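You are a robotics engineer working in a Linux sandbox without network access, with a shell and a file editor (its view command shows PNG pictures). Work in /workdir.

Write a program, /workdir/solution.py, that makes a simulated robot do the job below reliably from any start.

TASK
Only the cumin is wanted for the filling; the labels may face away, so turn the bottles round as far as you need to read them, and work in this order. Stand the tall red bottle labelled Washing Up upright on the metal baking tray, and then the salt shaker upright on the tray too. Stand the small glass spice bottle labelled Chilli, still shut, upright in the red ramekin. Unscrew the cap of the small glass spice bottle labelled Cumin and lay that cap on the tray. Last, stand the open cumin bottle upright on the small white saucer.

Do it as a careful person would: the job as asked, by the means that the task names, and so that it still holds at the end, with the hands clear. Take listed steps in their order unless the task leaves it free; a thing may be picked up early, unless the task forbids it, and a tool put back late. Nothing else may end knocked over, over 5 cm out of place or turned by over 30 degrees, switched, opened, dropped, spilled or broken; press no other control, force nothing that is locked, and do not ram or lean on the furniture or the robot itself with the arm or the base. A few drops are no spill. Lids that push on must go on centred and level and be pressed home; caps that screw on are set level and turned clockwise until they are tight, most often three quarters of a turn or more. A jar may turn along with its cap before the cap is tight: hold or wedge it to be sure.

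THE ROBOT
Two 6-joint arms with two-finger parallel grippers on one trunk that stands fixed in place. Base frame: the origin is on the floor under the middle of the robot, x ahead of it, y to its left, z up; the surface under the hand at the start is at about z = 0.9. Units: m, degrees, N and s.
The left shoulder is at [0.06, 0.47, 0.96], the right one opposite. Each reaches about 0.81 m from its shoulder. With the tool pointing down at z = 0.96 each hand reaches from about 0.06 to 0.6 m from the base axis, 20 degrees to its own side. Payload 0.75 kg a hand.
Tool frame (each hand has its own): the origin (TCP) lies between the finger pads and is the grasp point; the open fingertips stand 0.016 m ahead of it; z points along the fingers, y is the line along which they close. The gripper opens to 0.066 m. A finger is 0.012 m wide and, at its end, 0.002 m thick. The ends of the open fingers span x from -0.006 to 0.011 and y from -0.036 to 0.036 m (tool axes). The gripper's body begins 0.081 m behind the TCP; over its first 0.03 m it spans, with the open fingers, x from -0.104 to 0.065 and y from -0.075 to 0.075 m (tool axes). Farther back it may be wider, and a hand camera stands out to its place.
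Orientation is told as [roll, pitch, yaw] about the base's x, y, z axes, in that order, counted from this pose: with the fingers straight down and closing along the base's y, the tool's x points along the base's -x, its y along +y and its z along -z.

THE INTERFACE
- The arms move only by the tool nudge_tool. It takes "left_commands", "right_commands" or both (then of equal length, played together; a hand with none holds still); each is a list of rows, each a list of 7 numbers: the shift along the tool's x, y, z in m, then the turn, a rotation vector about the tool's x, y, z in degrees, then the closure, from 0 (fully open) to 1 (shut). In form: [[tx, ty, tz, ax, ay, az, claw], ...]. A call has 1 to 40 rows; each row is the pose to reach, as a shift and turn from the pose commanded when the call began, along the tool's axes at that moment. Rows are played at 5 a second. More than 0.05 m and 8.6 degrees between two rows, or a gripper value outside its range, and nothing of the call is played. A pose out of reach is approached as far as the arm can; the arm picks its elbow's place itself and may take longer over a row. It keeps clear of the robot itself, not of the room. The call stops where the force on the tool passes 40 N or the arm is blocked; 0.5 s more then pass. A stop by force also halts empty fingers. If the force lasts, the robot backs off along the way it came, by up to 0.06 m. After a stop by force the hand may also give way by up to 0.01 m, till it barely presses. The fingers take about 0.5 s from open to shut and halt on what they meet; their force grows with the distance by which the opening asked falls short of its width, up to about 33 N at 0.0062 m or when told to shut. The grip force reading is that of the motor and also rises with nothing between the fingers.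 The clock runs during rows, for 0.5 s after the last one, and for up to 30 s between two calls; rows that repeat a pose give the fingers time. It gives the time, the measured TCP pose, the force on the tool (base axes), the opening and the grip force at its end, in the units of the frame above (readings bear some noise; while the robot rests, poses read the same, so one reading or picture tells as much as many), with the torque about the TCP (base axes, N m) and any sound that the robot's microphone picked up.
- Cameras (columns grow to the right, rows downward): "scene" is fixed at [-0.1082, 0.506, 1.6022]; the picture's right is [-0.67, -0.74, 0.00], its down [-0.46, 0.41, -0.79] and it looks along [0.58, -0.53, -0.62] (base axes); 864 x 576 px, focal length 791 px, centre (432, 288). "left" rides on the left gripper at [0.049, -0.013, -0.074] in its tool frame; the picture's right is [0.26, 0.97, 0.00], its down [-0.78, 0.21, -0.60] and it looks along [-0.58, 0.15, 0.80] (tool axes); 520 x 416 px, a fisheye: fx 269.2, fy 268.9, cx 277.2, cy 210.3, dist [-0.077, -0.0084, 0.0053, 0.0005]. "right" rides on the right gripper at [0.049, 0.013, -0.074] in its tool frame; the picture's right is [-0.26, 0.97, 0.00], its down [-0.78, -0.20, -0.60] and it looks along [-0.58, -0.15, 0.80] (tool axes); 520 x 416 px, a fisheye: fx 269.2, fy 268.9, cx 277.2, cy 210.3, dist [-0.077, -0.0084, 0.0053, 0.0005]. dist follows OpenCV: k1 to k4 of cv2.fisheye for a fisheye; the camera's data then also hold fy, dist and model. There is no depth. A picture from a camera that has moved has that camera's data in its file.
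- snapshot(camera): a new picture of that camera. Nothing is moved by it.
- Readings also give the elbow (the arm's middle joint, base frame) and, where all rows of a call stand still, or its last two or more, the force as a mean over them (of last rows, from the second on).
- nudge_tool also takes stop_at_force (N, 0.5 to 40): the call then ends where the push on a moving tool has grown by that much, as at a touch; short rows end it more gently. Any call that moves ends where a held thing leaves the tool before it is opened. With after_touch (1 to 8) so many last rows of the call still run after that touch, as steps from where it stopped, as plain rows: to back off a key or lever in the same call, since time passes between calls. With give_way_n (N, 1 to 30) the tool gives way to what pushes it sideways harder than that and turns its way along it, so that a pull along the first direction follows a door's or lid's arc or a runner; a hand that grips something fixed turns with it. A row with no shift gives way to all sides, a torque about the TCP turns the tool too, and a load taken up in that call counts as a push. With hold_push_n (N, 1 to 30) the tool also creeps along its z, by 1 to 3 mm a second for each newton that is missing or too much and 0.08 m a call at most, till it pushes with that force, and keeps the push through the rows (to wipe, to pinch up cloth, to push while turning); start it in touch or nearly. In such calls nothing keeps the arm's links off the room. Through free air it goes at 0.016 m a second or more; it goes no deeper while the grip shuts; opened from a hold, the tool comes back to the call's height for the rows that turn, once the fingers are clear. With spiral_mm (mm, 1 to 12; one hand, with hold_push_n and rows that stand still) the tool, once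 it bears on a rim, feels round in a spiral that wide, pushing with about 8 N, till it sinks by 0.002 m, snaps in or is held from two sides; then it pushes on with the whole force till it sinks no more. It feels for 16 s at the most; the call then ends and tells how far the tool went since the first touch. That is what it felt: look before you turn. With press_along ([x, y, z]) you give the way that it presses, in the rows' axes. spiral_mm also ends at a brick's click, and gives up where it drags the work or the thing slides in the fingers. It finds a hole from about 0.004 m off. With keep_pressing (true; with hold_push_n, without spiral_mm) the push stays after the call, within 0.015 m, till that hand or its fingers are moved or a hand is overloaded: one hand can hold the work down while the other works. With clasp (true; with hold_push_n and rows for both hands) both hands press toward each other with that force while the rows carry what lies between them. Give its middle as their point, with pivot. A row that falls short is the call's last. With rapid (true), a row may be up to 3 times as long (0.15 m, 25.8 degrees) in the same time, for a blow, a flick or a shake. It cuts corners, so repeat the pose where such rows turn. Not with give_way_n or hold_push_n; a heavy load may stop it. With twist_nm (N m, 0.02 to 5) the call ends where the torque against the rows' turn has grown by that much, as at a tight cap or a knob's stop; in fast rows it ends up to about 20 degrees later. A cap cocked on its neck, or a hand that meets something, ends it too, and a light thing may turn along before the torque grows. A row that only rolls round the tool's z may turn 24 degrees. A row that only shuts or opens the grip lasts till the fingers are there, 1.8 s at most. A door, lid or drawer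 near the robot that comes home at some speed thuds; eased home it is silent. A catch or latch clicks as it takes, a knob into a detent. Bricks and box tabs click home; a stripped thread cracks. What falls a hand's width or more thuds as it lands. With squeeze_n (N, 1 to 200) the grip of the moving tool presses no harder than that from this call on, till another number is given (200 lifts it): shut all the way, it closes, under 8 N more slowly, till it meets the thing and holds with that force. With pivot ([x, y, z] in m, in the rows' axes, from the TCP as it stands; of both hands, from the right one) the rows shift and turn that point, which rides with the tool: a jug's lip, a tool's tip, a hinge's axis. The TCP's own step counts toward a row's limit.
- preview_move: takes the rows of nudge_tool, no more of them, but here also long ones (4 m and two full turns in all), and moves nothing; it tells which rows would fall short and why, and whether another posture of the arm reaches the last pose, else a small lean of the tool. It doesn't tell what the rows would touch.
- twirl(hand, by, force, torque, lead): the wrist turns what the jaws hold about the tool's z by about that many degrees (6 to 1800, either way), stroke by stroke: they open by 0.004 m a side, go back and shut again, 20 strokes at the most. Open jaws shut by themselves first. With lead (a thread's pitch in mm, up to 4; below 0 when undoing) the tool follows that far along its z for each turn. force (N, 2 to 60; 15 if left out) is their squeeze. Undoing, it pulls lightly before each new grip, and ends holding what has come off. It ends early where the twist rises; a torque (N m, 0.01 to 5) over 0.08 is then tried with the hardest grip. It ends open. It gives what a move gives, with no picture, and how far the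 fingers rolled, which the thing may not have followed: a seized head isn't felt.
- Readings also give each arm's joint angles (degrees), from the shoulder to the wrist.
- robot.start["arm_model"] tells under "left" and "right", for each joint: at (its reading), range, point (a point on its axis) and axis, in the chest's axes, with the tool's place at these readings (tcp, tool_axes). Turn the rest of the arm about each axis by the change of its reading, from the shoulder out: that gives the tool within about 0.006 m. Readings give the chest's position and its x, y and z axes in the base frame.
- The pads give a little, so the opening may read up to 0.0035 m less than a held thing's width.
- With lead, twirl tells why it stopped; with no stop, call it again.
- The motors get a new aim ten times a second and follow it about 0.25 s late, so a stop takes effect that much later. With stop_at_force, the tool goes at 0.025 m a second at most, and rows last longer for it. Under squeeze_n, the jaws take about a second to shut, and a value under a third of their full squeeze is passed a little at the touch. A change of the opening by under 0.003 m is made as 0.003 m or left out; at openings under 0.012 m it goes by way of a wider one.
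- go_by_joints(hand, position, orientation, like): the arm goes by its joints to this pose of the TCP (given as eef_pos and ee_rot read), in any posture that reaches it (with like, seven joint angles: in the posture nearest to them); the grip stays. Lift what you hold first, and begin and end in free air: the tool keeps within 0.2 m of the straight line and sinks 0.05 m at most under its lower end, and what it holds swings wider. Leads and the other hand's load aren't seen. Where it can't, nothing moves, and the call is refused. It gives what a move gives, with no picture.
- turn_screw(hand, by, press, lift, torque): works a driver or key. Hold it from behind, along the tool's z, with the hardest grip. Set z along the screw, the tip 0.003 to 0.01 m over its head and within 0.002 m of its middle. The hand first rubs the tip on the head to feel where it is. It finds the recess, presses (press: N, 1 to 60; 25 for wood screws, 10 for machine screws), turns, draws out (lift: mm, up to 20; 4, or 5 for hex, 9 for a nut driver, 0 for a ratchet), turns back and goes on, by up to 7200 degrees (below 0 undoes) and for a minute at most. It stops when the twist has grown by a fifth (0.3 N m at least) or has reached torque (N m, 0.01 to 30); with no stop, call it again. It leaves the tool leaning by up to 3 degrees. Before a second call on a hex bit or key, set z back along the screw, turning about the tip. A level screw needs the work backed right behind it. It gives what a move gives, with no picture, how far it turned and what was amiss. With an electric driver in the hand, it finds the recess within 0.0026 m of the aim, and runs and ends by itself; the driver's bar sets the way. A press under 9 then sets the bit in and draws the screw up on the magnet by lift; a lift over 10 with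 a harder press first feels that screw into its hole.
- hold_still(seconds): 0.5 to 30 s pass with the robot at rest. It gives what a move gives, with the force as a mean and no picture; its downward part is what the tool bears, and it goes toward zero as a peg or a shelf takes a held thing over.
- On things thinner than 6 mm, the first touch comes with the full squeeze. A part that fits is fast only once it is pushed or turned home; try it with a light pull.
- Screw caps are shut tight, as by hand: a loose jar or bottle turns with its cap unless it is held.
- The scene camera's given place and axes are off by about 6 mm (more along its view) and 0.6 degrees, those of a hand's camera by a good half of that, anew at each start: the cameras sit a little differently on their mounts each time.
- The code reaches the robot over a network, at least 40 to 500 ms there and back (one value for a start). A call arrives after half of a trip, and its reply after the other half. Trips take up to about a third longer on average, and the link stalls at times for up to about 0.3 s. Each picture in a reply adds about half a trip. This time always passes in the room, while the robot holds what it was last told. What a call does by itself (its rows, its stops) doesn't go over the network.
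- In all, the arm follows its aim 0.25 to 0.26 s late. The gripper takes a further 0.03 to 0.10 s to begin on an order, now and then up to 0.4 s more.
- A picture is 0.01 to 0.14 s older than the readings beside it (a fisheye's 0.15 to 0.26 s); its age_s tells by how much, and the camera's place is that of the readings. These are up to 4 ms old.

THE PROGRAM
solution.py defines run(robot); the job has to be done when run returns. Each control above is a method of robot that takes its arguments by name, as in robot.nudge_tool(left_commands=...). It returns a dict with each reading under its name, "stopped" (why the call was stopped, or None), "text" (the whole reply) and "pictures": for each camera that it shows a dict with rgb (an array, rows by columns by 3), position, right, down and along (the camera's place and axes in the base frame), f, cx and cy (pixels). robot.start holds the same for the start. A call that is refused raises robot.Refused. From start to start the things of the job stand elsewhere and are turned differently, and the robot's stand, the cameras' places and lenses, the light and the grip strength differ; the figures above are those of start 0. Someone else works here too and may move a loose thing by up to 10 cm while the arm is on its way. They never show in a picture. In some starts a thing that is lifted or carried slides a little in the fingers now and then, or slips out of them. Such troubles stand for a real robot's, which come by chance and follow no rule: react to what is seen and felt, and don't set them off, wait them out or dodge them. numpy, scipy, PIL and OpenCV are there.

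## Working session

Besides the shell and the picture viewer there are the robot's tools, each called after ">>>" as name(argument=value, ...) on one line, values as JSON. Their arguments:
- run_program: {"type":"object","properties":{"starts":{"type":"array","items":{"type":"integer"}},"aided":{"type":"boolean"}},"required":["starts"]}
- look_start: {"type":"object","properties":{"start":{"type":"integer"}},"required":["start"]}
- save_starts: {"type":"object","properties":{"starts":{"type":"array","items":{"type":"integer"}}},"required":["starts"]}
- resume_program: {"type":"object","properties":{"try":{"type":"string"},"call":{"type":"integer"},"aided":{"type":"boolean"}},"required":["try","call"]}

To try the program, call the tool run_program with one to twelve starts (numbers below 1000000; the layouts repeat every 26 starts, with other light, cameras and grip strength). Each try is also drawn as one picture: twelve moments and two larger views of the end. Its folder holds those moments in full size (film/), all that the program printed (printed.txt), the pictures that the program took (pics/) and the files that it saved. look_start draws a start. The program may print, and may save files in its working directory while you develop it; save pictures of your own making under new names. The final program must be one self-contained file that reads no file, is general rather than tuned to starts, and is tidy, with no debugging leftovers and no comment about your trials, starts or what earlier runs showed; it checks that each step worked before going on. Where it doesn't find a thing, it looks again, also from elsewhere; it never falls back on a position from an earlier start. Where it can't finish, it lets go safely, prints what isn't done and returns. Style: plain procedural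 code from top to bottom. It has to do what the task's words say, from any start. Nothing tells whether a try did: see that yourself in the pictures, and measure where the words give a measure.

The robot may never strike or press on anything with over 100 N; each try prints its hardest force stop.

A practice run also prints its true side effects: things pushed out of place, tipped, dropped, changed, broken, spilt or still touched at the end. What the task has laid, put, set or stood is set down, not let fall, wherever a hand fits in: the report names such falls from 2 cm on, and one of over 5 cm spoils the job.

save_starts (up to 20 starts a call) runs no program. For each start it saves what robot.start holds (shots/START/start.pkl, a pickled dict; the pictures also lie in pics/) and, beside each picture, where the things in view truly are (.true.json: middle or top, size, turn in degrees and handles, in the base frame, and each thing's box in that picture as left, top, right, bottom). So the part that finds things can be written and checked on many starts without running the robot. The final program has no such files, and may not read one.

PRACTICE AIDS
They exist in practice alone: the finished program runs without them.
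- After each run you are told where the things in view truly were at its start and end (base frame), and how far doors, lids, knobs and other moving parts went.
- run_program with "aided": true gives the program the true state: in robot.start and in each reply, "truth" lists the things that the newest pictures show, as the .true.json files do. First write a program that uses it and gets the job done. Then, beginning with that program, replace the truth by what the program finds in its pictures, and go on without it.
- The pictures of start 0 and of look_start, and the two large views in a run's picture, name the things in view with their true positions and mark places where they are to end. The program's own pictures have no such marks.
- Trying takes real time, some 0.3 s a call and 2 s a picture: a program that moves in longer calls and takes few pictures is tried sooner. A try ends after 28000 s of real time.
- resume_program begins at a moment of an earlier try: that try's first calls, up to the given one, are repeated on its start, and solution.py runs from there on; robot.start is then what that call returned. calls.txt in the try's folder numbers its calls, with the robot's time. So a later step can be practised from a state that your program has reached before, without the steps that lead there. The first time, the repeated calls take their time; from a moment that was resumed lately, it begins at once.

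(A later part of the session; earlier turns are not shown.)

```bash
cd /workdir && cat src/c_see.py src/d_move.py
```

```text
# ---------------------------------------------------------------- seeing

# Tool axes; y counts outward from half the opening.
FINGER_BLADE = np.array([[0.01, 0, 0.016], [-0.003, 0, 0.016], [0.01, 0.003, 0.016], [0.018, 0.023, -0.032],
                         [0.018, 0.005, -0.032], [-0.028, 0.006, -0.052], [-0.028, 0.028, -0.052]])
FINGER_ROOT = np.array([[x, y, z] for x, z in ((0.018, -0.032), (0.028, -0.048), (0.026, -0.06), (-0.03, -0.06))
                        for y in (0.005, 0.03)])
FINGER_EDGES = np.array([[[0.0085, 0.0028, 0.013], [0.017, 0.0219, -0.03]],
                         [[-0.0221, 0.0056, -0.04], [-0.0031, 0.0005, 0.013]],
                         [[0.001, 0.0001, 0.016], [0.008, 0.0001, 0.016]]])
COLOUR_LEVELS = dict(red=(20, 55), pale=(-55, -20), yellow=(40, 80), white=(45, 85))


def unit(v):
    return v / (np.linalg.norm(v, axis=-1, keepdims=True) + 1e-12)


def pixels(lens, camera, points):
    X = (points - camera[0]) @ camera[1]
    r = np.hypot(X[..., 0], X[..., 1]) + 1e-9
    a = np.minimum(np.arctan2(r, X[..., 2]), 1.45)
    k, s = lens['dist'], a * a
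    scale = a * (1 + s * (k[0] + s * (k[1] + s * (k[2] + s * k[3])))) / r
    return np.stack([lens['cx'] + lens['f'] * X[..., 0] * scale, lens['cy'] + lens['fy'] * X[..., 1] * scale], -1)


def sample(image, uv):
    uv = uv.astype(np.float32)
    return cv2.remap(image, uv[..., 0], uv[..., 1], cv2.INTER_LINEAR, borderValue=np.nan)


def outline(cloud, eye, count):
    """Evenly spaced points on the silhouette of a convex cloud, and the outward direction at each."""
    rays = unit(cloud - eye)
    along = unit(rays.mean(0))
    across = unit(np.cross(along, [0.3, 0.5, 0.1]))
    flat = rays @ np.c_[across, np.cross(along, across)] / np.maximum(rays @ along, 1e-3)[:, None]
    loop = cv2.convexHull(flat.astype(np.float32), returnPoints=False)[:, 0]
    length = np.cumsum(np.linalg.norm(rays[loop] - rays[np.roll(loop, 1)], axis=1))
    at = (np.arange(count) + np.array([[0.5], [0.3], [0.7]])) * length[-1] / count
    points, before, after = np.stack([np.interp(at, length, c, period=length[-1]) for c in cloud[loop].T], -1)
    return points, unit(np.cross(after - before, points - eye))


def covered(view, camera, cloud, margin=2):
    """The pixels that a convex cloud covers."""
    mask = np.zeros(view['rgb'].shape[:2], np.uint8)
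    corners = np.int32(np.round(pixels(view['lens'], camera, outline(cloud, camera[0], 80)[0])))
    cv2.fillPoly(mask, [corners], 1)
    cv2.polylines(mask, [corners], True, 1, 2 * margin)
    return mask > 0


def on_finger(points, width, side):
    return (points + [0, width / 2, 0]) * [1, side, 1]


def take_view(robot, hand):
    now.update(robot.hold_still(seconds=0.5))
    picture = robot.snapshot(camera=hand)['pictures'][hand]
    rgb = cv2.GaussianBlur(np.float32(picture['rgb'] * arms[hand]['gain']), (0, 0), 0.7)
    red, green, blue = cv2.split(rgb)
    view = dict(hand=hand, q=read_joints(hand), lens=picture, rgb=rgb, width=now[hand + '_width'],
                red=red - green - np.maximum(green - blue, 0),
                yellow=np.minimum(red, green) - blue - np.maximum(red - green - 25, 0),
                white=2 * rgb.min(2) - rgb.max(2))
    view['pale'] = -view['red']
    rows, columns = np.indices(red.shape)
    view['blind'] = np.hypot(columns - picture['cx'], rows - picture['cy']) > 266
    for side in (-1, 1):
        for piece in (FINGER_BLADE, FINGER_ROOT):
            view['blind'] |= covered(view, camera_mount(hand, belief['x']), on_finger(piece, view['width'], side))
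    return view


def edges_near(image, uv, normals, reach, least):
    """Along each normal, the place within reach where the image falls most steeply, and whether it does."""
    steps = np.arange(-reach - 2, reach + 2.01, 0.5)
    values = sample(image, uv[:, None] + normals[:, None] * steps[:, None])
    fall = np.nan_to_num(values[:, :-6] - values[:, 6:], nan=-1e3)
    steps = steps[3:-3]
    k = 1 + np.argmax((fall * np.exp(-0.5 * (steps / (reach + 1)) ** 2))[:, 1:-1], 1)
    a, b, c = (fall[np.arange(len(k)), k + i] for i in (-1, 0, 1))
    offset = steps[k] + 0.5 * np.clip(0.5 * (a - c) / np.minimum(a - 2 * b + c, -1e-6), -1, 1)
    return uv + normals * offset[:, None], (b > least) & (b >= np.maximum(a, c)) & (np.minimum(a, c) > 0)


def calibrate_camera(robot, hand):
    """With the bare wall behind the fingers: find the camera's colour cast and its place on the gripper."""
    view = take_view(robot, hand)
    wall = np.median(view['rgb'][40:130, 180:400].reshape(-1, 3), 0)
    arms[hand]['gain'] = arms[hand]['gain'] * 190 / wall
    dark = cv2.GaussianBlur(-np.clip(view['rgb'][..., 0] / wall[0], 0.35, 0.7), (0, 0), 0.7)
    line = np.concatenate([np.linspace(a, b, count) for (a, b), count in zip(FINGER_EDGES, (14, 14, 4))])
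    ahead = line + 0.01 * np.repeat(FINGER_EDGES[:, 1] - FINGER_EDGES[:, 0], (14, 14, 4), 0)
    points, ahead = (np.concatenate([on_finger(p, view['width'], s) for s in (-1, 1)]) for p in (line, ahead))
    sides, after = np.repeat([[-1], [1]], len(line), 0), belief
    for reach in (40, 25, 12, 5, 3):
        uv, onward = (pixels(view['lens'], camera_mount(hand, after['x']), p) for p in (points, ahead))
        normals = unit(onward - uv)[:, ::-1] * [1, -1] * sides
        found, ok = edges_near(dark, uv, normals, reach, 0.06)

        def misfit(x):
            return ((pixels(view['lens'], camera_mount(hand, x), points) - found) * normals).sum(1)[ok]

        after = filtered(misfit, ARM_SLOTS[hand][11:], np.diag(1.5 + misfit(after['x']) ** 2 / 4))[0]
    if (abs(misfit(after['x'])) < 1.5).sum() < 0.6 * len(points):
        return False
    belief.update(after)
    return True


def part_outlines(name, pose, eye, count):
    for colour, cloud, low, high in KINDS[name]['parts']:
        points, outward = outline(placed(name, cloud, pose), eye, 2 * count if name == 'tray' else count)
        shows = abs(points[:, 2] - things[name]['floor'] - (low + high) / 2) < (high - low) / 2
        if shows.any():
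            yield colour, points[shows], outward[shows]


def contrast(name, view, camera, shades, pose, shifts):
    """How well the thing's outlines show if it stands at the pose plus each shift, and how much of them is in view."""
    steps = [np.full((len(shifts), 1), np.nan)]
    for colour, points, outward in part_outlines(name, pose, camera[0], 24):
        outward *= np.maximum(0.003, 0.011 * np.linalg.norm(points - camera[0], axis=1))[:, None]
        inner, outer = (sample(shades[colour], pixels(view['lens'], camera, points + s * outward + shifts[:, None]))
                        for s in (-1, 1))
        steps.append(inner - outer)
    steps = np.concatenate(steps, 1)
    visible = np.isfinite(steps).mean(1)
    return np.nansum(steps, 1) / steps.shape[1] / np.maximum(visible, 0.6), visible


def best_pose(name, view, camera, shades, centres, half):
    side = np.arange(-half, half + 1e-6, 0.008 if name == 'tray' else 0.004)
    shifts = np.array([[x, y, 0] for x in side for y in side])
    best = (-1, None)
    for pose in centres:
        score = contrast(name, view, camera, shades, pose, shifts)[0]
        if score.max() > best[0]:
            best = (score.max(), pose + shifts[score.argmax()])
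    return best


def traced(name, view, camera, images, pose):
    """Edge pixels of a thing seen near a pose: its own points, where they show, and the outline's normals there."""
    fit, stiffness = np.zeros(4), np.array([2e4, 2e4, 2e4, 20 if 'yaws' in KINDS[name] else 1e9])
    foot = np.array([pose[0], pose[1], things[name]['floor']])
    for reach in (7, 5, 3, 2):
        edges, axes = [np.zeros((0, 7))], rz(pose[2] + fit[3])
        for colour, points, outward in part_outlines(name, pose + [0, 0, fit[3]], camera[0] - fit[:3], 44):
            uv = pixels(view['lens'], camera, points + fit[:3])
            normals = unit(pixels(view['lens'], camera, points + fit[:3] + 1e-3 * outward) - uv)
            found, ok = edges_near(images[colour], uv, normals, reach, 18)
            edges.append(np.c_[(points - foot) @ axes, found, normals][ok])
        own, found, normals = np.split(np.concatenate(edges), [3, 5], 1)
        for _ in range(3):
            r, *moved = (((pixels(view['lens'], camera, own @ rz(pose[2] + f[3]).T + foot + f[:3]) - found) * normals).sum(1)
                         for f in fit + 1e-4 * np.eye(5, 4, -1))
            J = (np.array(moved) - r).T / 1e-4
            weighted = J.T / (1 + (3 * r / reach) ** 2)
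            fit -= np.linalg.solve(weighted @ J + np.diag(stiffness), weighted @ r + stiffness * fit)
    ok = abs(r) < 1.5 + 0.15 / np.linalg.norm(placed(name, KINDS[name]['parts'][0][1], pose).mean(0) - camera[0])
    return own[ok], found[ok], normals[ok]


def mask_of(name, view):
    camera = camera_pose(view['hand'], view['q'], belief['x'])
    return covered(view, camera, placed(name, KINDS[name]['body'], pose_of(name)))


def locate(name, view):
    """Look for one thing in a picture and take what it shows into the belief."""
    hand, thing, kind = view['hand'], things[name], KINDS[name]
    camera = camera_pose(hand, view['q'], belief['x'])
    blind = view['blind'].copy()
    for other, mask in view['masks'].items():
        nearer = thing['known'] and KINDS[other]['body'][:, 2].max() > 0.05 and (
            np.linalg.norm((foot_of(other) - camera[0])[:2]) < np.linalg.norm((foot_of(name) - camera[0])[:2]))
        if other != name and (nearer or other in kind['rivals']):
            blind |= mask
    images = {part[0]: np.where(blind, np.float32('nan'), view[part[0]]) for part in kind['parts']}
    shades = {c: np.clip((images[c] - COLOUR_LEVELS[c][0]) / float(np.ptp(COLOUR_LEVELS[c])), 0, 1) for c in images}
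    score, pose, visible = -1, None, 1
    if thing['known']:
        visible = contrast(name, view, camera, shades, pose_of(name), np.zeros((1, 3)))[1][0]
        score, pose = best_pose(name, view, camera, shades, [pose_of(name)], 0.032)
    near = score
    if score < 0.5 and visible > 0.7:
        inset = np.array([0.15, 0.2]) if name == 'tray' else np.zeros(2)
        xs, ys = (np.arange(a + 0.025, b, 0.05) for a, b in zip(WORK_AREA[0] + inset, WORK_AREA[1] - inset / 2))
        centres = [np.array([x, y, yaw]) for x in xs for y in ys for yaw in kind.get('yaws', [0])]
        score, pose = best_pose(name, view, camera, shades, centres, 0.024)
    DBG(name, view, near, visible, score, pose)
    if score < (0.5 if score == near else 0.6):
        return
    own, found, normals = traced(name, view, camera, images, pose)
    if len(own) < 14:
        return
    per_mm = 0.27 / np.linalg.norm(placed(name, own, pose).mean(0) - camera[0])
    noise = (0.6 + 0.05 * per_mm**2) * np.eye(len(own)) + (0.15 + 0.1 * per_mm**2) * (normals @ normals.T + 2)

    def misfit(x):
        points = placed(name, own, x[THING_SLOTS[name]])
        return ((pixels(view['lens'], camera_pose(hand, view['q'], x), points) - found) * normals).sum(1)

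    slots = np.r_[ARM_SLOTS[hand], THING_SLOTS[name][:3 if 'yaws' in kind else 2]]
    after, surprise = filtered(misfit, slots, noise) if thing['known'] else (None, np.inf)
    DBG2(name, view, surprise, len(own))
    if surprise > 30:
        assume(name, pose, 0.1)
        after = filtered(misfit, slots, noise)[0]
    belief.update(after)
    thing['seen'] = now['time']
    view['masks'][name] = mask_of(name, view)


def look(robot, hand):
    view = take_view(robot, hand)
    slots = ARM_SLOTS[hand]
    belief['P'][slots, slots] += ARM_DRIFT**2 * min(1, 0.1 + np.linalg.norm(view['q'] - arms[hand]['looked']) / 0.5)
    arms[hand]['looked'] = view['q']
    if arms[hand]['holds']:
        view['blind'] |= covered(view, camera_mount(hand, belief['x']), arms[hand]['holds']['body'], 8)
    standing = [name for name in KINDS if not is_held(name)]
    view['masks'] = {name: mask_of(name, view) for name in standing if things[name]['known']}
    for name in standing:
        locate(name, view)
    DBG3(view)
    return view


# ---------------------------------------------------------------- moving
# A stance is [x, y, z, pitch, swing, roll]: the true place of the TCP, how far the fingers dip below level, how far
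# they point aside from straight away from the shoulder, and their roll.

def arm_frame(hand):
    error = belief['x'][ARM_SLOTS[hand]]
    return error[:6], SHOULDER[hand] + error[6:9], rx(error[9]) @ ry(error[10])


def stance_axes(hand, stance):
    _, shoulder, tilt = arm_frame(hand)
    out = (stance[:3] - shoulder) @ tilt
    return tilt @ rz(np.arctan2(out[1], out[0]) + stance[4] * DEG) @ ry(stance[3] * DEG) @ rx(stance[5] * DEG) @ FLANGE


def joints_for(hand, stance, near=np.zeros(6)):
    """The joint readings at a stance, or None if it is out of reach."""
    offsets, shoulder, tilt = arm_frame(hand)
    q = ideal_joints(hand, SHOULDER[hand] + (stance[:3] - shoulder) @ tilt, tilt.T @ stance_axes(hand, stance), near)
    if q is not None and (q - offsets > JOINT_RANGE[0]).all() and (q - offsets < JOINT_RANGE[1]).all():
        return q - offsets


def raised(stance, by):
    return stance + [0, 0, by, 0, 0, 0]


def straight(hand, stances, near):
    """Joint path along straight lines through the stances, or None if the arm cannot follow them."""
    path = []
    for a, b in zip(stances, stances[1:]):
        for stance in np.linspace(a, b, int(max(np.linalg.norm((b - a)[:3]) / 0.015, abs(b - a)[3:].max() / 6)) + 2):
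            near = joints_for(hand, stance, near)
            if near is None or (path and abs(near - path[-1]).max() > 30 * DEG):
                return None
            path.append(near)
    return path


def trailing(hand, q, play):
    """How far the soft joints come to rest from their order, by gravity and by friction against their last way."""
    torque = gravity_torques(hand, q)
    sag = np.array([0.03, 0.26, -0.09, 0, 0, 0]) + np.array([0, 0.184, 0.09, 1.2, 0.4, 0]) * torque
    friction = np.array([0.1, 0.43, 0.42, 0.1, 0.24, 0.2]) + np.array([0, 0.1, 0, 0, 0, 0]) * abs(torque)
    return (sag - friction * play) * DEG


def send(robot, hand, poses, claws, **options):
    """Play rows through these ordered poses. False if the call was cut short."""
    arm = arms[hand]
    p0, R0 = arm['aim']
    rows = [[*((p - p0) @ R0), *(turn_of(R0.T @ R) / DEG), float(claw)] for (p, R), claw in zip(poses, claws)]
    reply = robot.nudge_tool(**{hand + '_commands': rows}, **options)
    now.update(reply)
    arm.update(aim=poses[-1], claw=claws[-1])
    cut = bool(reply['stopped']) or 'short' in reply['text']
    if cut:
        DBG4('CUT', hand, reply['text'][:400])
        arm.update(aim=read_pose(hand), order=read_joints(hand), play=np.zeros(6), in_step=False)
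    return not cut


def follow(robot, hand, path, pace=0.03):
    """Ease along a joint path, ordering each joint ahead by what it will trail. Pace is in metres a row."""
    arm = arms[hand]
    path = np.array([read_joints(hand), *path])
    poses = [chain(hand, q)[:2] for q in path]
    along = np.cumsum([0] + [max(np.linalg.norm(a[0] - b[0]), 0.3 * np.linalg.norm(turn_of(a[1].T @ b[1])),
                                 0.18 * abs(u - v).max(), 1e-6) for a, b, u, v in zip(poses, poses[1:], path, path[1:])])
    last = path[0]
    slack = last - trailing(hand, last, arm['play']) - arm['order']
    calls = int(along[-1] / pace / 28) + 1
    for call in range(calls):
        count = int(along[-1] / calls / pace) + (7 if along[-1] > 0.012 else 4)
        speed = np.minimum(1, np.minimum((np.arange(count) + 1) / 3, ((count - np.arange(count)) / 6) ** 1.6))
        marks = (call + np.cumsum(speed) / speed.sum()) * along[-1] / calls
        orders = []
        for q in np.stack([np.interp(marks, along, joint) for joint in path.T], 1):
            play = np.clip(arm['play'] + np.clip((q - last) / (0.1 * DEG), -0.7, 0.7), -1, 1)
            slack = arm['bias'] + (slack - arm['bias']) * np.exp(-abs(q - last) / (3 * DEG) - abs(play - arm['play']))
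            arm.update(play=play, order=q - trailing(hand, q, play) - slack)
            orders.append(chain(hand, arm['order'])[:2])
            last = q
        if not send(robot, hand, orders + orders[-1:] * 2, [arm['claw']] * (count + 2)):
            return False
    unexplained = read_joints(hand) - trailing(hand, last, arm['play']) - arm['order'] - arm['bias']
    arm['bias'] = arm['bias'] + 0.3 * np.clip(unexplained, -DEG, DEG) * (abs(last - path[0]) > 0.5 * DEG)
    return True


def tcp(hand):
    return true_pose(hand, read_joints(hand))[0]


def step_to(robot, hand, stance):
    """One short move; joints that are already right are left alone."""
    q = read_joints(hand)
    goal = joints_for(hand, stance, q)
    return goal is not None and follow(robot, hand, [np.where(abs(goal - q) < 0.09 * DEG, q, goal)], 0.012)


def settle(robot, hand, stance, level=0.002, height=0.003):
    for _ in range(8):
        off = tcp(hand) - stance[:3]
        if np.linalg.norm(off[:2]) < level and abs(off[2]) < height:
            break
        if not step_to(robot, hand, stance):
            return False
    DBG4('settled', hand, _, np.round((tcp(hand) - stance[:3]) * 1e3, 1))
    return np.linalg.norm(tcp(hand) - stance[:3]) < 0.007


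def move_straight(robot, hand, stances, pace=0.012):
    path = straight(hand, stances, read_joints(hand))
    return path is not None and follow(robot, hand, path[1:], pace)


def set_claw(robot, hand, claw, **options):
    start = 1 - now[hand + '_width'] / 0.066 if claw < arms[hand]['claw'] else arms[hand]['claw']
    claws = np.clip(np.r_[np.linspace(start, claw, 8)[1:], [claw] * 4], 0, 1)
    return send(robot, hand, [arms[hand]['aim']] * len(claws), claws, **options)


def get_in_step(robot, hand):
    """In free air, have the robot order a known pose, since rows count from the pose last ordered."""
    q = read_joints(hand)
    p, R = chain(hand, q)[:2]
    orientation = Rot.from_matrix(R @ DOWNWARD).as_euler('xyz', degrees=True)
    now.update(robot.go_by_joints(hand=hand, position=list(p), orientation=list(orientation), like=now[hand + '_joint angles']))
    arms[hand].update(aim=(p, R), order=q, play=np.zeros(6), bias=np.zeros(6), in_step=True)
```

```bash
cd /workdir && cat src/e_plan.py src/f_job.py src/z_debug.py
```

```text
# ---------------------------------------------------------------- planning

def prism(corners, inner, outer):
    """Points on the edges and sides of a piece of the gripper: a polygon in x, z that spans y from inner to outer."""
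    corners = np.c_[corners, np.broadcast_to(inner, len(corners)), np.broadcast_to(outer, len(corners))]
    rim = np.concatenate([np.linspace(a, b, int(np.linalg.norm(b - a) / 0.014) + 1, endpoint=False)
                          for a, b in zip(corners, np.roll(corners, -1, 0))])
    return np.array([[x, y, z] for x, z, a, b in rim for y in np.linspace(a, b, int((b - a) / 0.02) + 2)])


FINGER = prism([(-0.003, 0.016), (0.01, 0.016), (0.018, -0.032), (0.028, -0.055), (0.018, -0.08), (-0.025, -0.08),
                (-0.031, -0.055)], [0, 0, 0.005, 0.006, 0.006, 0.006, 0.006], [0.003, 0.003, 0.023, 0.03, 0.03, 0.03, 0.03])
GRIPPER = np.concatenate([
    on_finger(FINGER, 0.066, 1), on_finger(FINGER, 0.066, -1),
    prism([(0.02, -0.08), (0.02, -0.103), (-0.026, -0.103), (-0.026, -0.08)], -0.077, 0.077),
    prism([(0.044, -0.087), (0.057, -0.078), (0.066, -0.09), (0.053, -0.1)], -0.024, 0.024),
    prism([(-0.06, -0.118), (-0.104, -0.097), (-0.114, -0.119), (-0.073, -0.139)], -0.021, 0.021),
    prism([(0.02, -0.11), (0.03, -0.23), (-0.037, -0.23), (-0.035, -0.11)], -0.03, 0.03)])
FOREARM = np.linspace(0, 1, 12)[:, None]


def clearance(points, ignore=(), floor=True):
    """The least distance of the points from the counter and the things on it."""
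    least = points[..., 2].min() - TOP if floor else 1.0
    for name, kind in KINDS.items():
        if things[name]['known'] and name not in ignore and not is_held(name):
            above = points[..., 2] - things[name]['floor']
            if name == 'tray':
                gaps = [(-inside(name, points[..., :2]), above - 0.018)]
            else:
                apart = np.linalg.norm(points[..., :2] - pose_of(name)[:2], axis=-1)
                gaps = [(apart - radius, above - height) for radius, height in kind['solid']]
            least = min([least] + [np.maximum(*gap).min() for gap in gaps])
    return least


def hand_clearance(hand, q, ignore=()):
    p, R = true_pose(hand, q)
    places = chain(hand, q)[2]
    forearm = places[2] + FOREARM * (places[3] - places[2])
    return min(clearance(p + GRIPPER @ R.T, ignore), clearance(forearm) - 0.045)


def sweep(corners):
    return np.concatenate([np.linspace(a, b, int(abs(b - a).max() / (3 * DEG)) + 2)[1:] for a, b in zip(corners, corners[1:])])


def spare_room(hand, path):
    """How much more room the empty hand has along a path than it should; it needs less near the two ends."""
    places = np.array([true_pose(hand, q)[0] for q in path])
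    from_ends = np.minimum(*(np.linalg.norm(places - end, axis=1) for end in places[[0, -1]]))
    at_ends = min(hand_clearance(hand, q) for q in path[[0, -1]])
    needed = np.minimum(0.035, min(at_ends - 0.004, 0.008) + 0.25 * from_ends)
    return min(hand_clearance(hand, q) - need for q, need in zip(path, needed))


def travel(robot, hand, stance):
    """Take the empty hand to a stance by the shortest of a few ways that keeps clear of the things."""
    start, goal = read_joints(hand), joints_for(hand, stance)
    if goal is None:
        return False
    ways = [[start, goal]]
    for reach, height, pitch in ((0.5, 1.17, 45), (0.4, 1.2, 50), (0.55, 1.25, 30), (0.35, 1.28, 45), (0.25, 1.25, 60)):
        vias = [joints_for(hand, np.r_[SHOULDER[hand][:2] + reach * np.array([np.cos(q[0]), np.sin(q[0])]), height, pitch, 0, 0])
                for q in (start, goal)]
        if vias[0] is not None and vias[1] is not None:
            ways += [[start, vias[0], goal], [start, vias[1], goal], [start, *vias, goal]]
    best = (-np.inf, None)
    for way in sorted(ways, key=lambda way: np.linalg.norm(np.diff(way, axis=0), axis=1).sum()):
        path = np.r_[[start], sweep(way)]
        best = max(best, (spare_room(hand, path), path), key=lambda pair: pair[0])
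        if best[0] >= 0:
            break
    DBG4('travel', hand, np.round(stance, 3), round(best[0], 3))
    return follow(robot, hand, best[1][1:])


def hover_height(hand, stance, name):
    """How far above a stance the whole gripper is over the top of the thing."""
    lowest = (GRIPPER @ stance_axes(hand, stance).T)[:, 2].min() + stance[2]
    return things[name]['floor'] + KINDS[name]['solid'][-1][1] + 0.014 - lowest


def stance_cost(hand, stance, rise, ignore):
    """How unwelcome a stance and the way up from it are, by tight room and a stretched arm."""
    low, high = joints_for(hand, stance), joints_for(hand, raised(stance, rise))
    if low is None or high is None or abs(high - low)[3] > 60 * DEG:
        return np.inf
    room = hand_clearance(hand, low, ignore)
    if room < 0.007:
        return np.inf
    stretch = max(0, 45 - min(low[2], high[2]) / DEG)
    return (max(0, 0.022 - room) / 0.006) ** 2 + (stretch / 12) ** 2 + (stance[4] / 25) ** 2


def landing_spots(name, goal):
    """Where the foot of a thing may go on a goal, each with how unwelcome it is, the best first."""
    radius = KINDS[name]['solid'][0][0]
    if goal == 'counter':
        spots = np.array([[x, y] for x in np.arange(0.37, 0.54, 0.02) for y in np.arange(-0.1, 0.32, 0.02)])
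        costs = (np.linalg.norm(spots - WORK_SPOT, axis=1) / 0.06) ** 2
    elif goal == 'tray':
        axes = rz(pose_of(goal)[2])[:2, :2]
        spots = np.array([[x, y] for x in np.arange(-0.1, 0.11, 0.02) for y in np.arange(-0.16, 0.17, 0.02)])
        costs = (np.linalg.norm(spots - TRAY_SPOTS[name], axis=1) / 0.05) ** 2
        spots = pose_of(goal)[:2] + spots @ axes.T
        costs[inside(goal, spots) < radius + 0.014] = np.inf
    else:
        return [(0, np.r_[pose_of(goal)[:2], TOP + KINDS[goal]['floor']])]
    found = []
    for k in np.argsort(costs)[:np.isfinite(costs).sum()]:
        foot = np.r_[spots[k], floor_at(spots[k])]
        room = clearance(foot[None], (name, goal), False) - radius if foot[2] == TOP or goal == 'tray' else 0
        if room > 0.015:
            found.append((costs[k] + (max(0, 0.06 - room) / 0.02) ** 2, foot))
    return sorted(found, key=lambda pair: pair[0])


def carry_height(goal):
    return 0.06 if goal == 'ramekin' else 0.035


def set_down_stances(hand, name, goal, grip):
    """The stances that set a thing on its goal, when held at this (pitch, height), the best first."""
    found = []
    for cost, foot in landing_spots(name, goal):
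        if found and cost > min(pair[0] for pair in found) + 1:
            break
        for swing in (0, -20, 20):
            stance = np.r_[foot + grip[1] * UP, grip[0], swing, 0]
            total = cost + stance_cost(hand, stance, 0.07, (name,))
            if np.isfinite(total):
                found.append((total, stance))
    return sorted(found, key=lambda pair: pair[0])


def best_grasp(name, goal, hands):
    """The hand and stance that take a thing best for setting it on its goal."""
    best = (np.inf, None, None)
    for hand in hands:
        for pitch, height, cost in GRIPS[name]:
            options = []
            for swing in (0, -20, 20, -40, 40):
                stance = np.r_[foot_of(name) + height * UP, pitch, swing, 0]
                options.append((cost + stance_cost(hand, stance, hover_height(hand, stance, name), (name,)), stance))
            cost, stance = min(options, key=lambda pair: pair[0])
            if cost < best[0]:
                ends = set_down_stances(hand, name, goal, (pitch, height))
                if ends and cost + ends[0][0] < best[0]:
                    best = (cost + ends[0][0], hand, stance)
    return best


def carry_way(hand, start, end, goal):
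    """Stances that carry the held thing from one stance to just above another: low, and round other things."""
    body, near = arms[hand]['holds']['body'], read_joints(hand)
    aside = np.r_[unit(np.cross(end[:3] - start[:3], UP)), 0, 0, 0]
    best = (-np.inf, None)
    for extra in (0, 0.04, 0.09, 0.13):
        level = max(start[2], end[2] + carry_height(goal) + extra)
        a, b = (raised(stance, level - stance[2]) for stance in (start, end))
        for share, detour in [(0.5, 0)] + [(s, d * side) for d in (0.04, 0.08, 0.12) for s in (0.5, 0.2, 0.8) for side in (1, -1)]:
            way = [start, a, a + share * (b - a) + detour * aside, b]
            path = straight(hand, way[1:], near)
            if path is not None:
                poses = [true_pose(hand, q) for q in path]
                load = np.array([p + body @ R.T for p, R in poses])
                room = min(clearance(load) + 0.005, *(hand_clearance(hand, q) for q in path))
                wanted = min(0.015, hand_clearance(hand, path[0]), hand_clearance(hand, path[-1])) - 0.002
                if load[..., 0].min() > 0.3 or detour == 0:
                    best = max(best, (room - wanted, way + [raised(end, carry_height(goal))]), key=lambda pair: pair[0])
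            if best[0] >= 0:
                return best[1]
    return best[1] if best[0] > -0.008 else None


# ---------------------------------------------------------------- the job

WORK_SPOT = np.array([0.39, 0.13])
TRAY_SPOTS = dict(bottle=(0.02, 0.0), salt=(-0.08, -0.08), cap=(-0.08, 0.14))
# (pitch, height on the thing, how unwelcome)
JAR_GRIPS = [(30, 0.062, 0), (40, 0.062, 0.2), (22, 0.062, 0.7), (50, 0.065, 1), (65, 0.075, 2), (35, 0.094, 4), (80, 0.085, 4)]
GRIPS = dict(bottle=[(20, 0.2, 0), (30, 0.2, 0.3), (10, 0.2, 1), (45, 0.202, 3)],
             salt=[(45, 0.055, 0), (35, 0.055, 0.3), (55, 0.06, 0.5), (25, 0.06, 1.5), (70, 0.068, 2)],
             chilli=JAR_GRIPS, cumin=JAR_GRIPS)
PARKED = dict(left=np.array([0.3, 0.56, 1.3, 55, 0, 0]), right=np.array([0.3, -0.45, 1.25, 55, 0, 0]))
VIEWPOINTS = dict(
    left=np.array([[0.33, 0.25, 1.27, 68, 0, 0], [0.3, 0.39, 1.28, 72, 0, 0], [0.27, 0.14, 1.24, 68, 0, 0], [0.45, 0.22, 1.27, 55, 0, 0]]),
    right=np.array([[0.29, -0.06, 1.2, 64, 0, 0], [0.42, -0.12, 1.19, 62, 0, 0], [0.3, -0.22, 1.24, 70, 0, 0]]))


def park(robot, hand):
    if np.linalg.norm(tcp(hand) - PARKED[hand][:3]) > 0.03:
        travel(robot, hand, PARKED[hand])
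    if not arms[hand]['in_step']:
        get_in_step(robot, hand)


def other(hand):
    return HANDS[1 - HANDS.index(hand)]


def get_ready(robot):
    for hand in HANDS:
        q = read_joints(hand)
        tucked = joints_for(hand, np.r_[SHOULDER[hand][:2] + 0.28 * np.array([np.cos(q[0]), np.sin(q[0])]), 1.28, 65, 0, 0])
        follow(robot, hand, sweep([q, tucked]))
        get_in_step(robot, hand)
        park(robot, hand)
    for hand in ('right', 'left'):
        for y, roll in ((0.45, 0), (0.3, 0), (0.4, 40)):
            travel(robot, hand, np.array([0.45, y if hand == 'left' else y - 0.7, 1.34, 5, 0, roll]))
            if calibrate_camera(robot, hand):
                break
            DBG4('calibration failed', hand)
        park(robot, hand)
    for hand, count in (('left', 3), ('right', 2)):
        for stance in VIEWPOINTS[hand][:count]:
            travel(robot, hand, stance)
            look(robot, hand)
        park(robot, hand)


def find(robot, names, hand='left'):
    """Look from one viewpoint after another until each of these things has been seen anew."""
    since = now['time']
    for hand in (hand, other(hand)):
        park(robot, other(hand))
        for stance in VIEWPOINTS[hand]:
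            travel(robot, hand, stance)
            look(robot, hand)
            if all(things[name]['seen'] > since for name in names if name in KINDS):
                return True
    return False


def sees(robot, hand, name):
    look(robot, hand)
    return things[name]['seen'] == now['time']


def reach_for(robot, hand, name, stance):
    """Hover over a thing, check that it is still there, and lower the open fingers round it. Gives the stance reached."""
    park(robot, other(hand))
    rise = hover_height(hand, stance, name)
    if not travel(robot, hand, raised(stance, rise)) or not sees(robot, hand, name):
        return None
    if np.linalg.norm(pose_of(name)[:2] - stance[:2]) > 0.012:
        return None
    stance = np.r_[pose_of(name)[:2], stance[2:]]
    if settle(robot, hand, raised(stance, rise)) and move_straight(robot, hand, [raised(stance, rise), stance]):
        if settle(robot, hand, stance):
            return stance
    move_straight(robot, hand, [stance, raised(stance, rise)])


def close_on(robot, hand, name):
    set_claw(robot, hand, 1)
    DBG4('closed', hand, name, now[hand + '_width'], now[hand + '_gripper_force'])
    p, R = true_pose(hand, read_joints(hand))
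    body = (placed(name, KINDS[name]['body'], pose_of(name)) - p) @ R
    arms[hand]['holds'] = dict(name=name, body=body, width=now[hand + '_width'], height=p[2] - things[name]['floor'])
    return still_holds(hand)


def still_holds(hand):
    return now[hand + '_width'] > 0.01


def lower_to_touch(robot, hand, stance):
    """Go down in small steps until the hand stops following, a little below the stance at most."""
    stuck = 0
    while stuck < 2 and tcp(hand)[2] > stance[2] - 0.02 and still_holds(hand):
        z = tcp(hand)[2]
        if not step_to(robot, hand, raised(stance, z - stance[2] - 0.004)):
            break
        stuck = stuck + 1 if tcp(hand)[2] > z - 0.0015 else 0
        DBG4('  down', np.round((tcp(hand) - stance[:3]) * 1e3, 1), now[hand + '_ft_force'])
    return stuck == 2


def let_go(robot, hand, stance):
    """Open the fingers and rise clear of the thing."""
    name = arms[hand]['holds']['name']
    stance = np.r_[tcp(hand), stance[3:]]
    set_claw(robot, hand, 0)
    arms[hand]['holds'] = None
    assume(name, np.r_[stance[:2], pose_of(name)[2]], 0.01)
    for rise in np.array([1, 0.8, 0.6]) * hover_height(hand, stance, name):
        if move_straight(robot, hand, [stance, raised(stance, rise)]):
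            break


def carry(robot, hand, stance, goal):
    """Take the held thing from a stance to its goal and set it down there."""
    held = arms[hand]['holds']
    for _, end in set_down_stances(hand, held['name'], goal, (stance[3], held['height']))[:6]:
        way = carry_way(hand, stance, end, goal)
        if way:
            DBG4('way', np.round(way, 3).tolist())
            ok = move_straight(robot, hand, way[:2]) and still_holds(hand)
            DBG4('lifted', now[hand + '_width'])
            look(robot, hand)
            ok = ok and move_straight(robot, hand, way[1:], 0.018) and still_holds(hand)
            DBG4('carried', now[hand + '_width'])
            look(robot, hand)
            ok = ok and settle(robot, hand, way[-1]) and move_straight(robot, hand, [way[-1], raised(end, 0.014)])
            if ok:
                lower_to_touch(robot, hand, end)
            stance = end
            break
    let_go(robot, hand, stance)


def stands_on(name, goal):
    return inside(goal, pose_of(name)[:2]) > dict(tray=0.012 + KINDS[name]['solid'][0][0], ramekin=0.02, saucer=0.055)[goal]


def shift(robot, name, goal):
    """One attempt at moving a thing to a goal."""
    cost, hand, stance = best_grasp(name, goal, HANDS)
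    DBG4('PLAN', name, goal, cost, hand, stance)
    if hand is None:
        return False
    stance = reach_for(robot, hand, name, stance)
    if stance is not None:
        if close_on(robot, hand, name):
            carry(robot, hand, stance, goal)
        else:
            let_go(robot, hand, stance)
        look(robot, hand)
    find(robot, [name, goal], hand)
    return True


def stand(robot, name, goal):
    for _ in range(3):
        if stands_on(name, goal):
            return True
        if not shift(robot, name, goal) and not shift(robot, name, 'counter'):
            return False
    return stands_on(name, goal)


def run(robot):
    begin(robot.start)
    get_ready(robot)
    for name, goal in (('bottle', 'tray'), ('salt', 'tray'), ('chilli', 'ramekin')):
        print(name, stand(robot, name, goal))
    shift(robot, 'cumin', 'counter')
    for hand in HANDS:
        park(robot, hand)


import pickle, time, traceback
_L = {}
_LOG = open('log.txt', 'w')
_REC = []
def DBG(name, view, near, vis, score, pose): _L[name] = '%s %.2f/%.1f' % (name[:3], near, vis) + (' G%.2f(%.2f,%.2f)' % (score, *pose[:2]) if score != near else '')
def DBG2(name, view, s, n): _L[name] += ' s%.0f' % s
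def DBG4(*a): print('%.0f' % now['time'], *a, file=_LOG, flush=True)
def DBG3(view):
    DBG4('look#%d' % len(_REC), view['hand'][0], ' | '.join(v for v in _L.values() if '/0.0' not in v)); _L.clear()
    import copy
    _REC.append(dict(hand=view['hand'], jpg=cv2.imencode('.png', view['lens']['rgb'])[1], lens={k: v for k, v in view['lens'].items() if k != 'rgb'},
                     belief=copy.deepcopy(belief), things=copy.deepcopy(things), arms=copy.deepcopy(arms), now={k: v for k, v in now.items() if k not in ('pictures', 'arm_model')}))
_run = run
def run(robot):
    t0 = time.process_time()
    try: _run(robot)
    finally:
        DBG4('cpu', time.process_time() - t0)
        pickle.dump(_REC, open('rec.pkl', 'wb'))
```

>>> run_program(starts=[0])

```text
start 0: the program ran to its end; ended at 265 s after 120 calls; force stops 0; side effects: none; picture: runs/009_start0/film.png
truly, at the start (base frame, m): washing-up liquid middle [0.36, 0.327, 1.012], turned 112.0 degrees; baking tray middle [0.66, 0.23, 0.909], turned -90.0 degrees; salt shaker middle [0.38, 0.21, 0.944], turned 90.0 degrees; spice jar middle [0.473, 0.101, 0.95], turned 132.0 degrees; ramekin middle [0.58, -0.05, 0.923], turned -90.0 degrees; spice jar middle [0.352, 0.114, 0.95], turned -95.0 degrees; saucer middle [0.43, -0.11, 0.91], turned -90.0 degrees; lid middle [0.352, 0.114, 0.994], turned -95.0 degrees; lid middle [0.473, 0.101, 0.994], turned 132.0 degrees; dough scrap middle [0.602, -0.595, 0.904]; dough round middle [0.624, -0.554, 0.906]; round dough cutter middle [0.652, -0.482, 0.925], turned -83.0 degrees; top left chest drawer middle [0.498, 0.175, 0.78], slid to 0.0 (shut 0.0, open 0.475); dough round middle [0.634, -0.614, 0.905]
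truly, at the end (base frame, m): washing-up liquid middle [0.36, 0.327, 1.012], turned 112.0 degrees; baking tray middle [0.66, 0.23, 0.909], turned -90.0 degrees; salt shaker middle [0.38, 0.21, 0.944], turned 90.0 degrees; spice jar middle [0.582, -0.048, 0.958], turned 118.0 degrees; ramekin middle [0.58, -0.05, 0.923], turned -90.0 degrees; spice jar middle [0.389, 0.098, 0.95], turned -99.0 degrees; saucer middle [0.43, -0.11, 0.91], turned -90.0 degrees
truly, parts that move: top left chest drawer slides from 0 (shut) to 475 (open) mm: 0 at the start, 0 to 0 on the way, 0 at the end; second left chest drawer slides from 0 (shut) to 475 (open) mm: 0 at the start, 0 to 0 on the way, 0 at the end
bottle False
salt False
chilli True
```

```bash
cd /workdir && cut -c1-260 runs/009_start0/log.txt
```

```text
5 travel left [ 0.3   0.56  1.3  55.    0.    0.  ] 0.281
13 travel right [ 0.3  -0.45  1.25 55.    0.    0.  ] 0.289
16 travel right [ 0.45 -0.25  1.34  5.    0.    0.  ] 0.273
21 travel right [ 0.3  -0.45  1.25 55.    0.    0.  ] 0.273
25 travel left [0.45 0.45 1.34 5.   0.   0.  ] 0.277
31 travel left [ 0.3   0.56  1.3  55.    0.    0.  ] 0.278
35 travel left [ 0.33  0.25  1.27 68.    0.    0.  ] 0.285
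41 look#0 l cum -1.00/1.0 G0.99(0.33,0.10) sinf | sau -1.00/1.0 G0.99(0.41,-0.12) sinf | bot -1.00/1.0 G0.86(0.37,0.32) sinf | ram -1.00/1.0 G0.96(0.56,-0.07) sinf | chi -1.00/1.0 G0.99(0.47,0.09) sinf | tra -1.00/1.0 G0.82(0.65,0.21) sinf | sal -1.00/1.0 G0.7
41 travel left [ 0.3   0.39  1.28 72.    0.    0.  ] 0.11
48 look#1 l cum 1.00/1.0 s1 | sau 0.99/1.0 s1 | bot 0.72/1.0 s4 | chi 0.74/0.4 | tra 1.00/0.7 s0 | sal 0.95/1.0 s1
48 travel left [ 0.27  0.14  1.24 68.    0.    0.  ] 0.081
53 look#2 l cum 0.94/1.0 s2 | sau 1.00/1.0 s1 | bot 0.29/0.2 | ram 0.87/1.0 s0 | chi 0.93/0.9 s0 | tra 1.00/0.6 s1 | sal 0.83/1.0 s1
53 travel left [ 0.3   0.56  1.3  55.    0.    0.  ] 0.079
59 travel right [ 2.9e-01 -6.0e-02  1.2e+00  6.4e+01  0.0e+00  0.0e+00] 0.169
65 look#3 r cum 1.00/1.0 s0 | sau 0.54/1.0 s3 | bot 0.73/0.5 s1 | ram 0.93/1.0 s2 | chi 0.99/0.9 s1 | tra 0.72/0.7 s1 | sal 0.97/0.6 s0
65 travel right [ 0.42 -0.12  1.19 62.    0.    0.  ] 0.145
70 look#4 r cum 1.00/1.0 s3 | sau 0.84/0.5 s1 | bot 0.72/0.3 s0 | ram 0.99/1.0 s0 | chi 0.98/0.8 s1 | tra 0.86/0.6 s2 | sal 0.69/0.3 s0
70 travel right [ 0.3  -0.45  1.25 55.    0.    0.  ] 0.173
74 PLAN bottle tray 0.45430627192211825 left [ 0.36225588  0.32767394  1.1        30.          0.          0.        ]
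74 travel left [ 0.362  0.328  1.157 30.     0.     0.   ] 0.008
80 look#5 l sau 0.78/0.4 s10 | bot 0.69/0.5 | ram 0.92/0.6 s3 | chi 0.47/0.2 | tra 0.81/0.6 s6
80 travel left [ 0.33  0.25  1.27 68.    0.    0.  ] 0.004
85 look#6 l cum 1.00/1.0 s2 | sau 0.99/0.7 s0 | bot 0.85/1.0 s1 | ram 0.98/1.0 s0 | chi 0.99/0.9 s0 | tra 0.95/0.9 s1 | sal 0.62/1.0 s1
85 PLAN bottle tray 0.45999999999999974 left [ 0.36294461  0.32798424  1.1        30.          0.          0.        ]
85 travel left [ 0.363  0.328  1.157 30.     0.     0.   ] 0.008
90 look#7 l sau 0.70/0.4 s2 | bot 0.62/0.5 | ram 0.80/0.5 s1 | chi 0.48/0.2 | tra 0.80/0.6 s1
90 travel left [ 0.33  0.25  1.27 68.    0.    0.  ] 0.007
95 look#8 l cum 1.00/1.0 s1 | sau 0.98/0.7 s0 | bot 0.87/1.0 s1 | ram 0.98/1.0 s0 | chi 0.99/0.9 s0 | tra 0.95/0.9 s0 | sal 0.65/1.0 s2
95 PLAN bottle tray 0.45999999999999974 left [ 0.36316129  0.32767437  1.1        30.          0.          0.        ]
95 travel left [ 0.363  0.328  1.157 30.     0.     0.   ] 0.008
100 look#9 l sau 0.68/0.4 s1 | bot 0.62/0.5 | ram 0.79/0.4 s0 | chi 0.46/0.2 | tra 0.78/0.6 s0
100 travel left [ 0.33  0.25  1.27 68.    0.    0.  ] 0.007
106 look#10 l cum 1.00/1.0 s1 | sau 0.99/0.7 s0 | bot 0.87/1.0 s2 | ram 0.99/1.0 s0 | chi 0.99/0.9 s0 | tra 0.95/0.8 s1 | sal 0.67/1.0 s1
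106 PLAN salt tray 16.85619947769979 left [ 0.38307038  0.2100936   0.955      35.         40.          0.        ]
106 travel left [ 0.383  0.21   1.02  35.    40.     0.   ] 0.006
113 look#11 l cum 0.39/0.2 | bot 0.13/0.1 | ram 0.48/0.4 | chi 0.49/0.5 | tra 0.57/0.7 s6 | sal 0.42/0.7 G0.45(0.59,-0.13)
113 travel left [ 0.33  0.25  1.27 68.    0.    0.  ] 0.004
121 look#12 l cum 1.00/1.0 s0 | sau 0.99/0.6 s0 | bot 0.83/1.0 s1 | ram 0.99/1.0 s0 | chi 0.99/0.9 s0 | tra 0.98/0.8 s1 | sal 0.72/1.0 s1
121 PLAN salt tray 15.91941218275993 left [ 0.3831755  0.2097663  0.955     35.        40.         0.       ]
121 travel left [ 0.383  0.21   1.02  35.    40.     0.   ] 0.006
129 look#13 l cum 0.43/0.3 | bot 0.13/0.1 | ram 0.63/0.4 s176 | chi 0.33/0.4 | tra 0.47/0.6 | sal 0.45/0.7 G0.44(0.58,-0.12)
129 travel left [ 0.33  0.25  1.27 68.    0.    0.  ] 0.005
136 look#14 l cum 1.00/1.0 s0 | sau 1.00/0.6 s0 | bot 0.84/1.0 s1 | ram 0.99/1.0 s178 | chi 0.98/0.9 s0 | tra 0.96/0.8 s0 | sal 0.70/1.0 s0
136 PLAN salt tray 15.898391125969383 left [ 0.38299506  0.20995636  0.955      35.         40.          0.        ]
136 travel left [ 0.383  0.21   1.02  35.    40.     0.   ] 0.006
144 look#15 l cum 0.38/0.2 | bot 0.13/0.1 | ram 0.67/0.5 s116 | chi 0.43/0.5 | tra 0.45/0.6 | sal 0.39/0.7
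144 travel left [ 0.33  0.25  1.27 68.    0.    0.  ] 0.007
151 look#16 l cum 1.00/1.0 s0 | sau 1.00/0.6 s0 | bot 0.84/1.0 s1 | ram 0.99/1.0 s133 | chi 0.98/0.9 s0 | tra 0.97/0.8 s0 | sal 0.65/1.0 s0
151 PLAN chilli ramekin 4.196293598883757 right [ 0.47412529  0.10246832  0.994      35.          0.          0.        ]
151 travel left [ 0.3   0.56  1.3  55.    0.    0.  ] 0.103
156 travel right [ 0.474  0.102  1.035 35.     0.     0.   ] 0.006
164 look#17 r bot 0.19/0.1 | chi 0.93/0.9 s1 | tra 0.69/0.8 s6 | sal 0.18/0.1
166 settled right 1 [ 0.5 -0.2 -0.5]
169 settled right 0 [-0.7  0.4  2. ]
173 closed right chilli 0.0359 33.4
173 way [[0.475, 0.105, 0.994, 35.0, 0.0, 0.0], [0.475, 0.105, 1.063, 35.0, 0.0, 0.0], [0.529, 0.029, 1.063, 35.0, 0.0, 0.0], [0.584, -0.047, 1.063, 35.0, 0.0, 0.0], [0.584, -0.047, 1.063, 35.0, 0.0, 0.0]]
176 lifted 0.0359
177 look#18 r bot 0.46/0.3 | tra 0.85/0.6 s0
182 carried 0.0359
183 look#19 r ram 0.14/0.1 | tra 0.33/0.5
183 settled right 0 [ 0.8 -0.  -2.1]
188   down [-0.1  0.5  9.6] [1.4, 1.7, 5.0]
190   down [ 0.4 -0.4  4.2] [3.7, 5.0, 5.1]
192   down [ 0.8 -1.4 -0.2] [5.2, 2.7, 5.3]
193   down [-1.   0.6 -3.1] [4.3, 2.3, 5.1]
195   down [-0.6  1.8 -4.6] [3.1, 3.9, 6.1]
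197   down [-0.3  1.9 -4.5] [-6.3, -2.0, 3.1]
204 look#20 r ram 0.23/0.1 | chi 1.00/0.7 s1 | tra 0.38/0.6
204 travel right [ 2.9e-01 -6.0e-02  1.2e+00  6.4e+01  0.0e+00  0.0e+00] 0.012
210 look#21 r cum 1.00/1.0 s1 | sau 0.91/1.0 s1 | bot 0.91/0.6 s1 | ram 0.92/0.6 s1 | chi 0.99/0.7 s2 | tra 0.78/0.8 s0 | sal 0.99/0.6 s1
210 PLAN cumin counter 0.237055942806081 right [ 0.35450021  0.11778322  0.962      30.          0.          0.        ]
210 travel right [ 0.355  0.118  1.035 30.     0.     0.   ] 0.006
216 look#22 r cum 0.97/1.0 s4 | bot 0.54/0.3 s14 | tra 0.66/0.7 s11 | sal 0.19/0.2
218 settled right 1 [-1.2  0.6  1. ]
221 settled right 0 [-1.1  0.3  0.9]
225 closed right cumin 0.0412 33.1
225 way [[0.354, 0.117, 0.962, 30.0, 0.0, 0.0], [0.354, 0.117, 0.996, 30.0, 0.0, 0.0], [0.372, 0.108, 0.996, 30.0, 0.0, 0.0], [0.39, 0.1, 0.996, 30.0, 0.0, 0.0], [0.39, 0.1, 0.996, 30.0, 0.0, 0.0]]
228 lifted 0.0412
229 look#23 r tra 0.53/0.6 s3
232 carried 0.0412
233 look#24 r ram 0.23/0.1 | tra 0.48/0.5 | sal 0.47/0.4
233 settled right 0 [ 0.4 -0.5 -1.6]
238   down [-0.7 -0.6  6.8] [-3.4, -4.5, 1.5]
240   down [0.2 0.3 3.8] [1.5, 5.0, 5.5]
243   down [ 0.7 -0.4  0.5] [1.1, -1.3, 4.2]
244   down [0.2 0.7 0.3] [-0.7, -3.9, 2.8]
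246   down [0.3 0.6 0.3] [0.3, 1.7, 6.6]
254 look#25 r cum 0.99/1.0 s1 | bot 0.25/0.2 | tra 0.65/0.7 s4 | sal 0.55/0.7 s1
254 travel right [ 2.9e-01 -6.0e-02  1.2e+00  6.4e+01  0.0e+00  0.0e+00] 0.01
259 look#26 r cum 1.00/1.0 s0 | sau 0.99/1.0 s0 | bot 0.77/0.5 s1 | ram 0.92/0.6 s0 | chi 1.00/0.7 s1 | tra 0.79/0.8 s0 | sal 1.00/0.9 s0
259 travel right [ 0.3  -0.45  1.25 55.    0.    0.  ] 0.171
265 cpu 7.544069876
```

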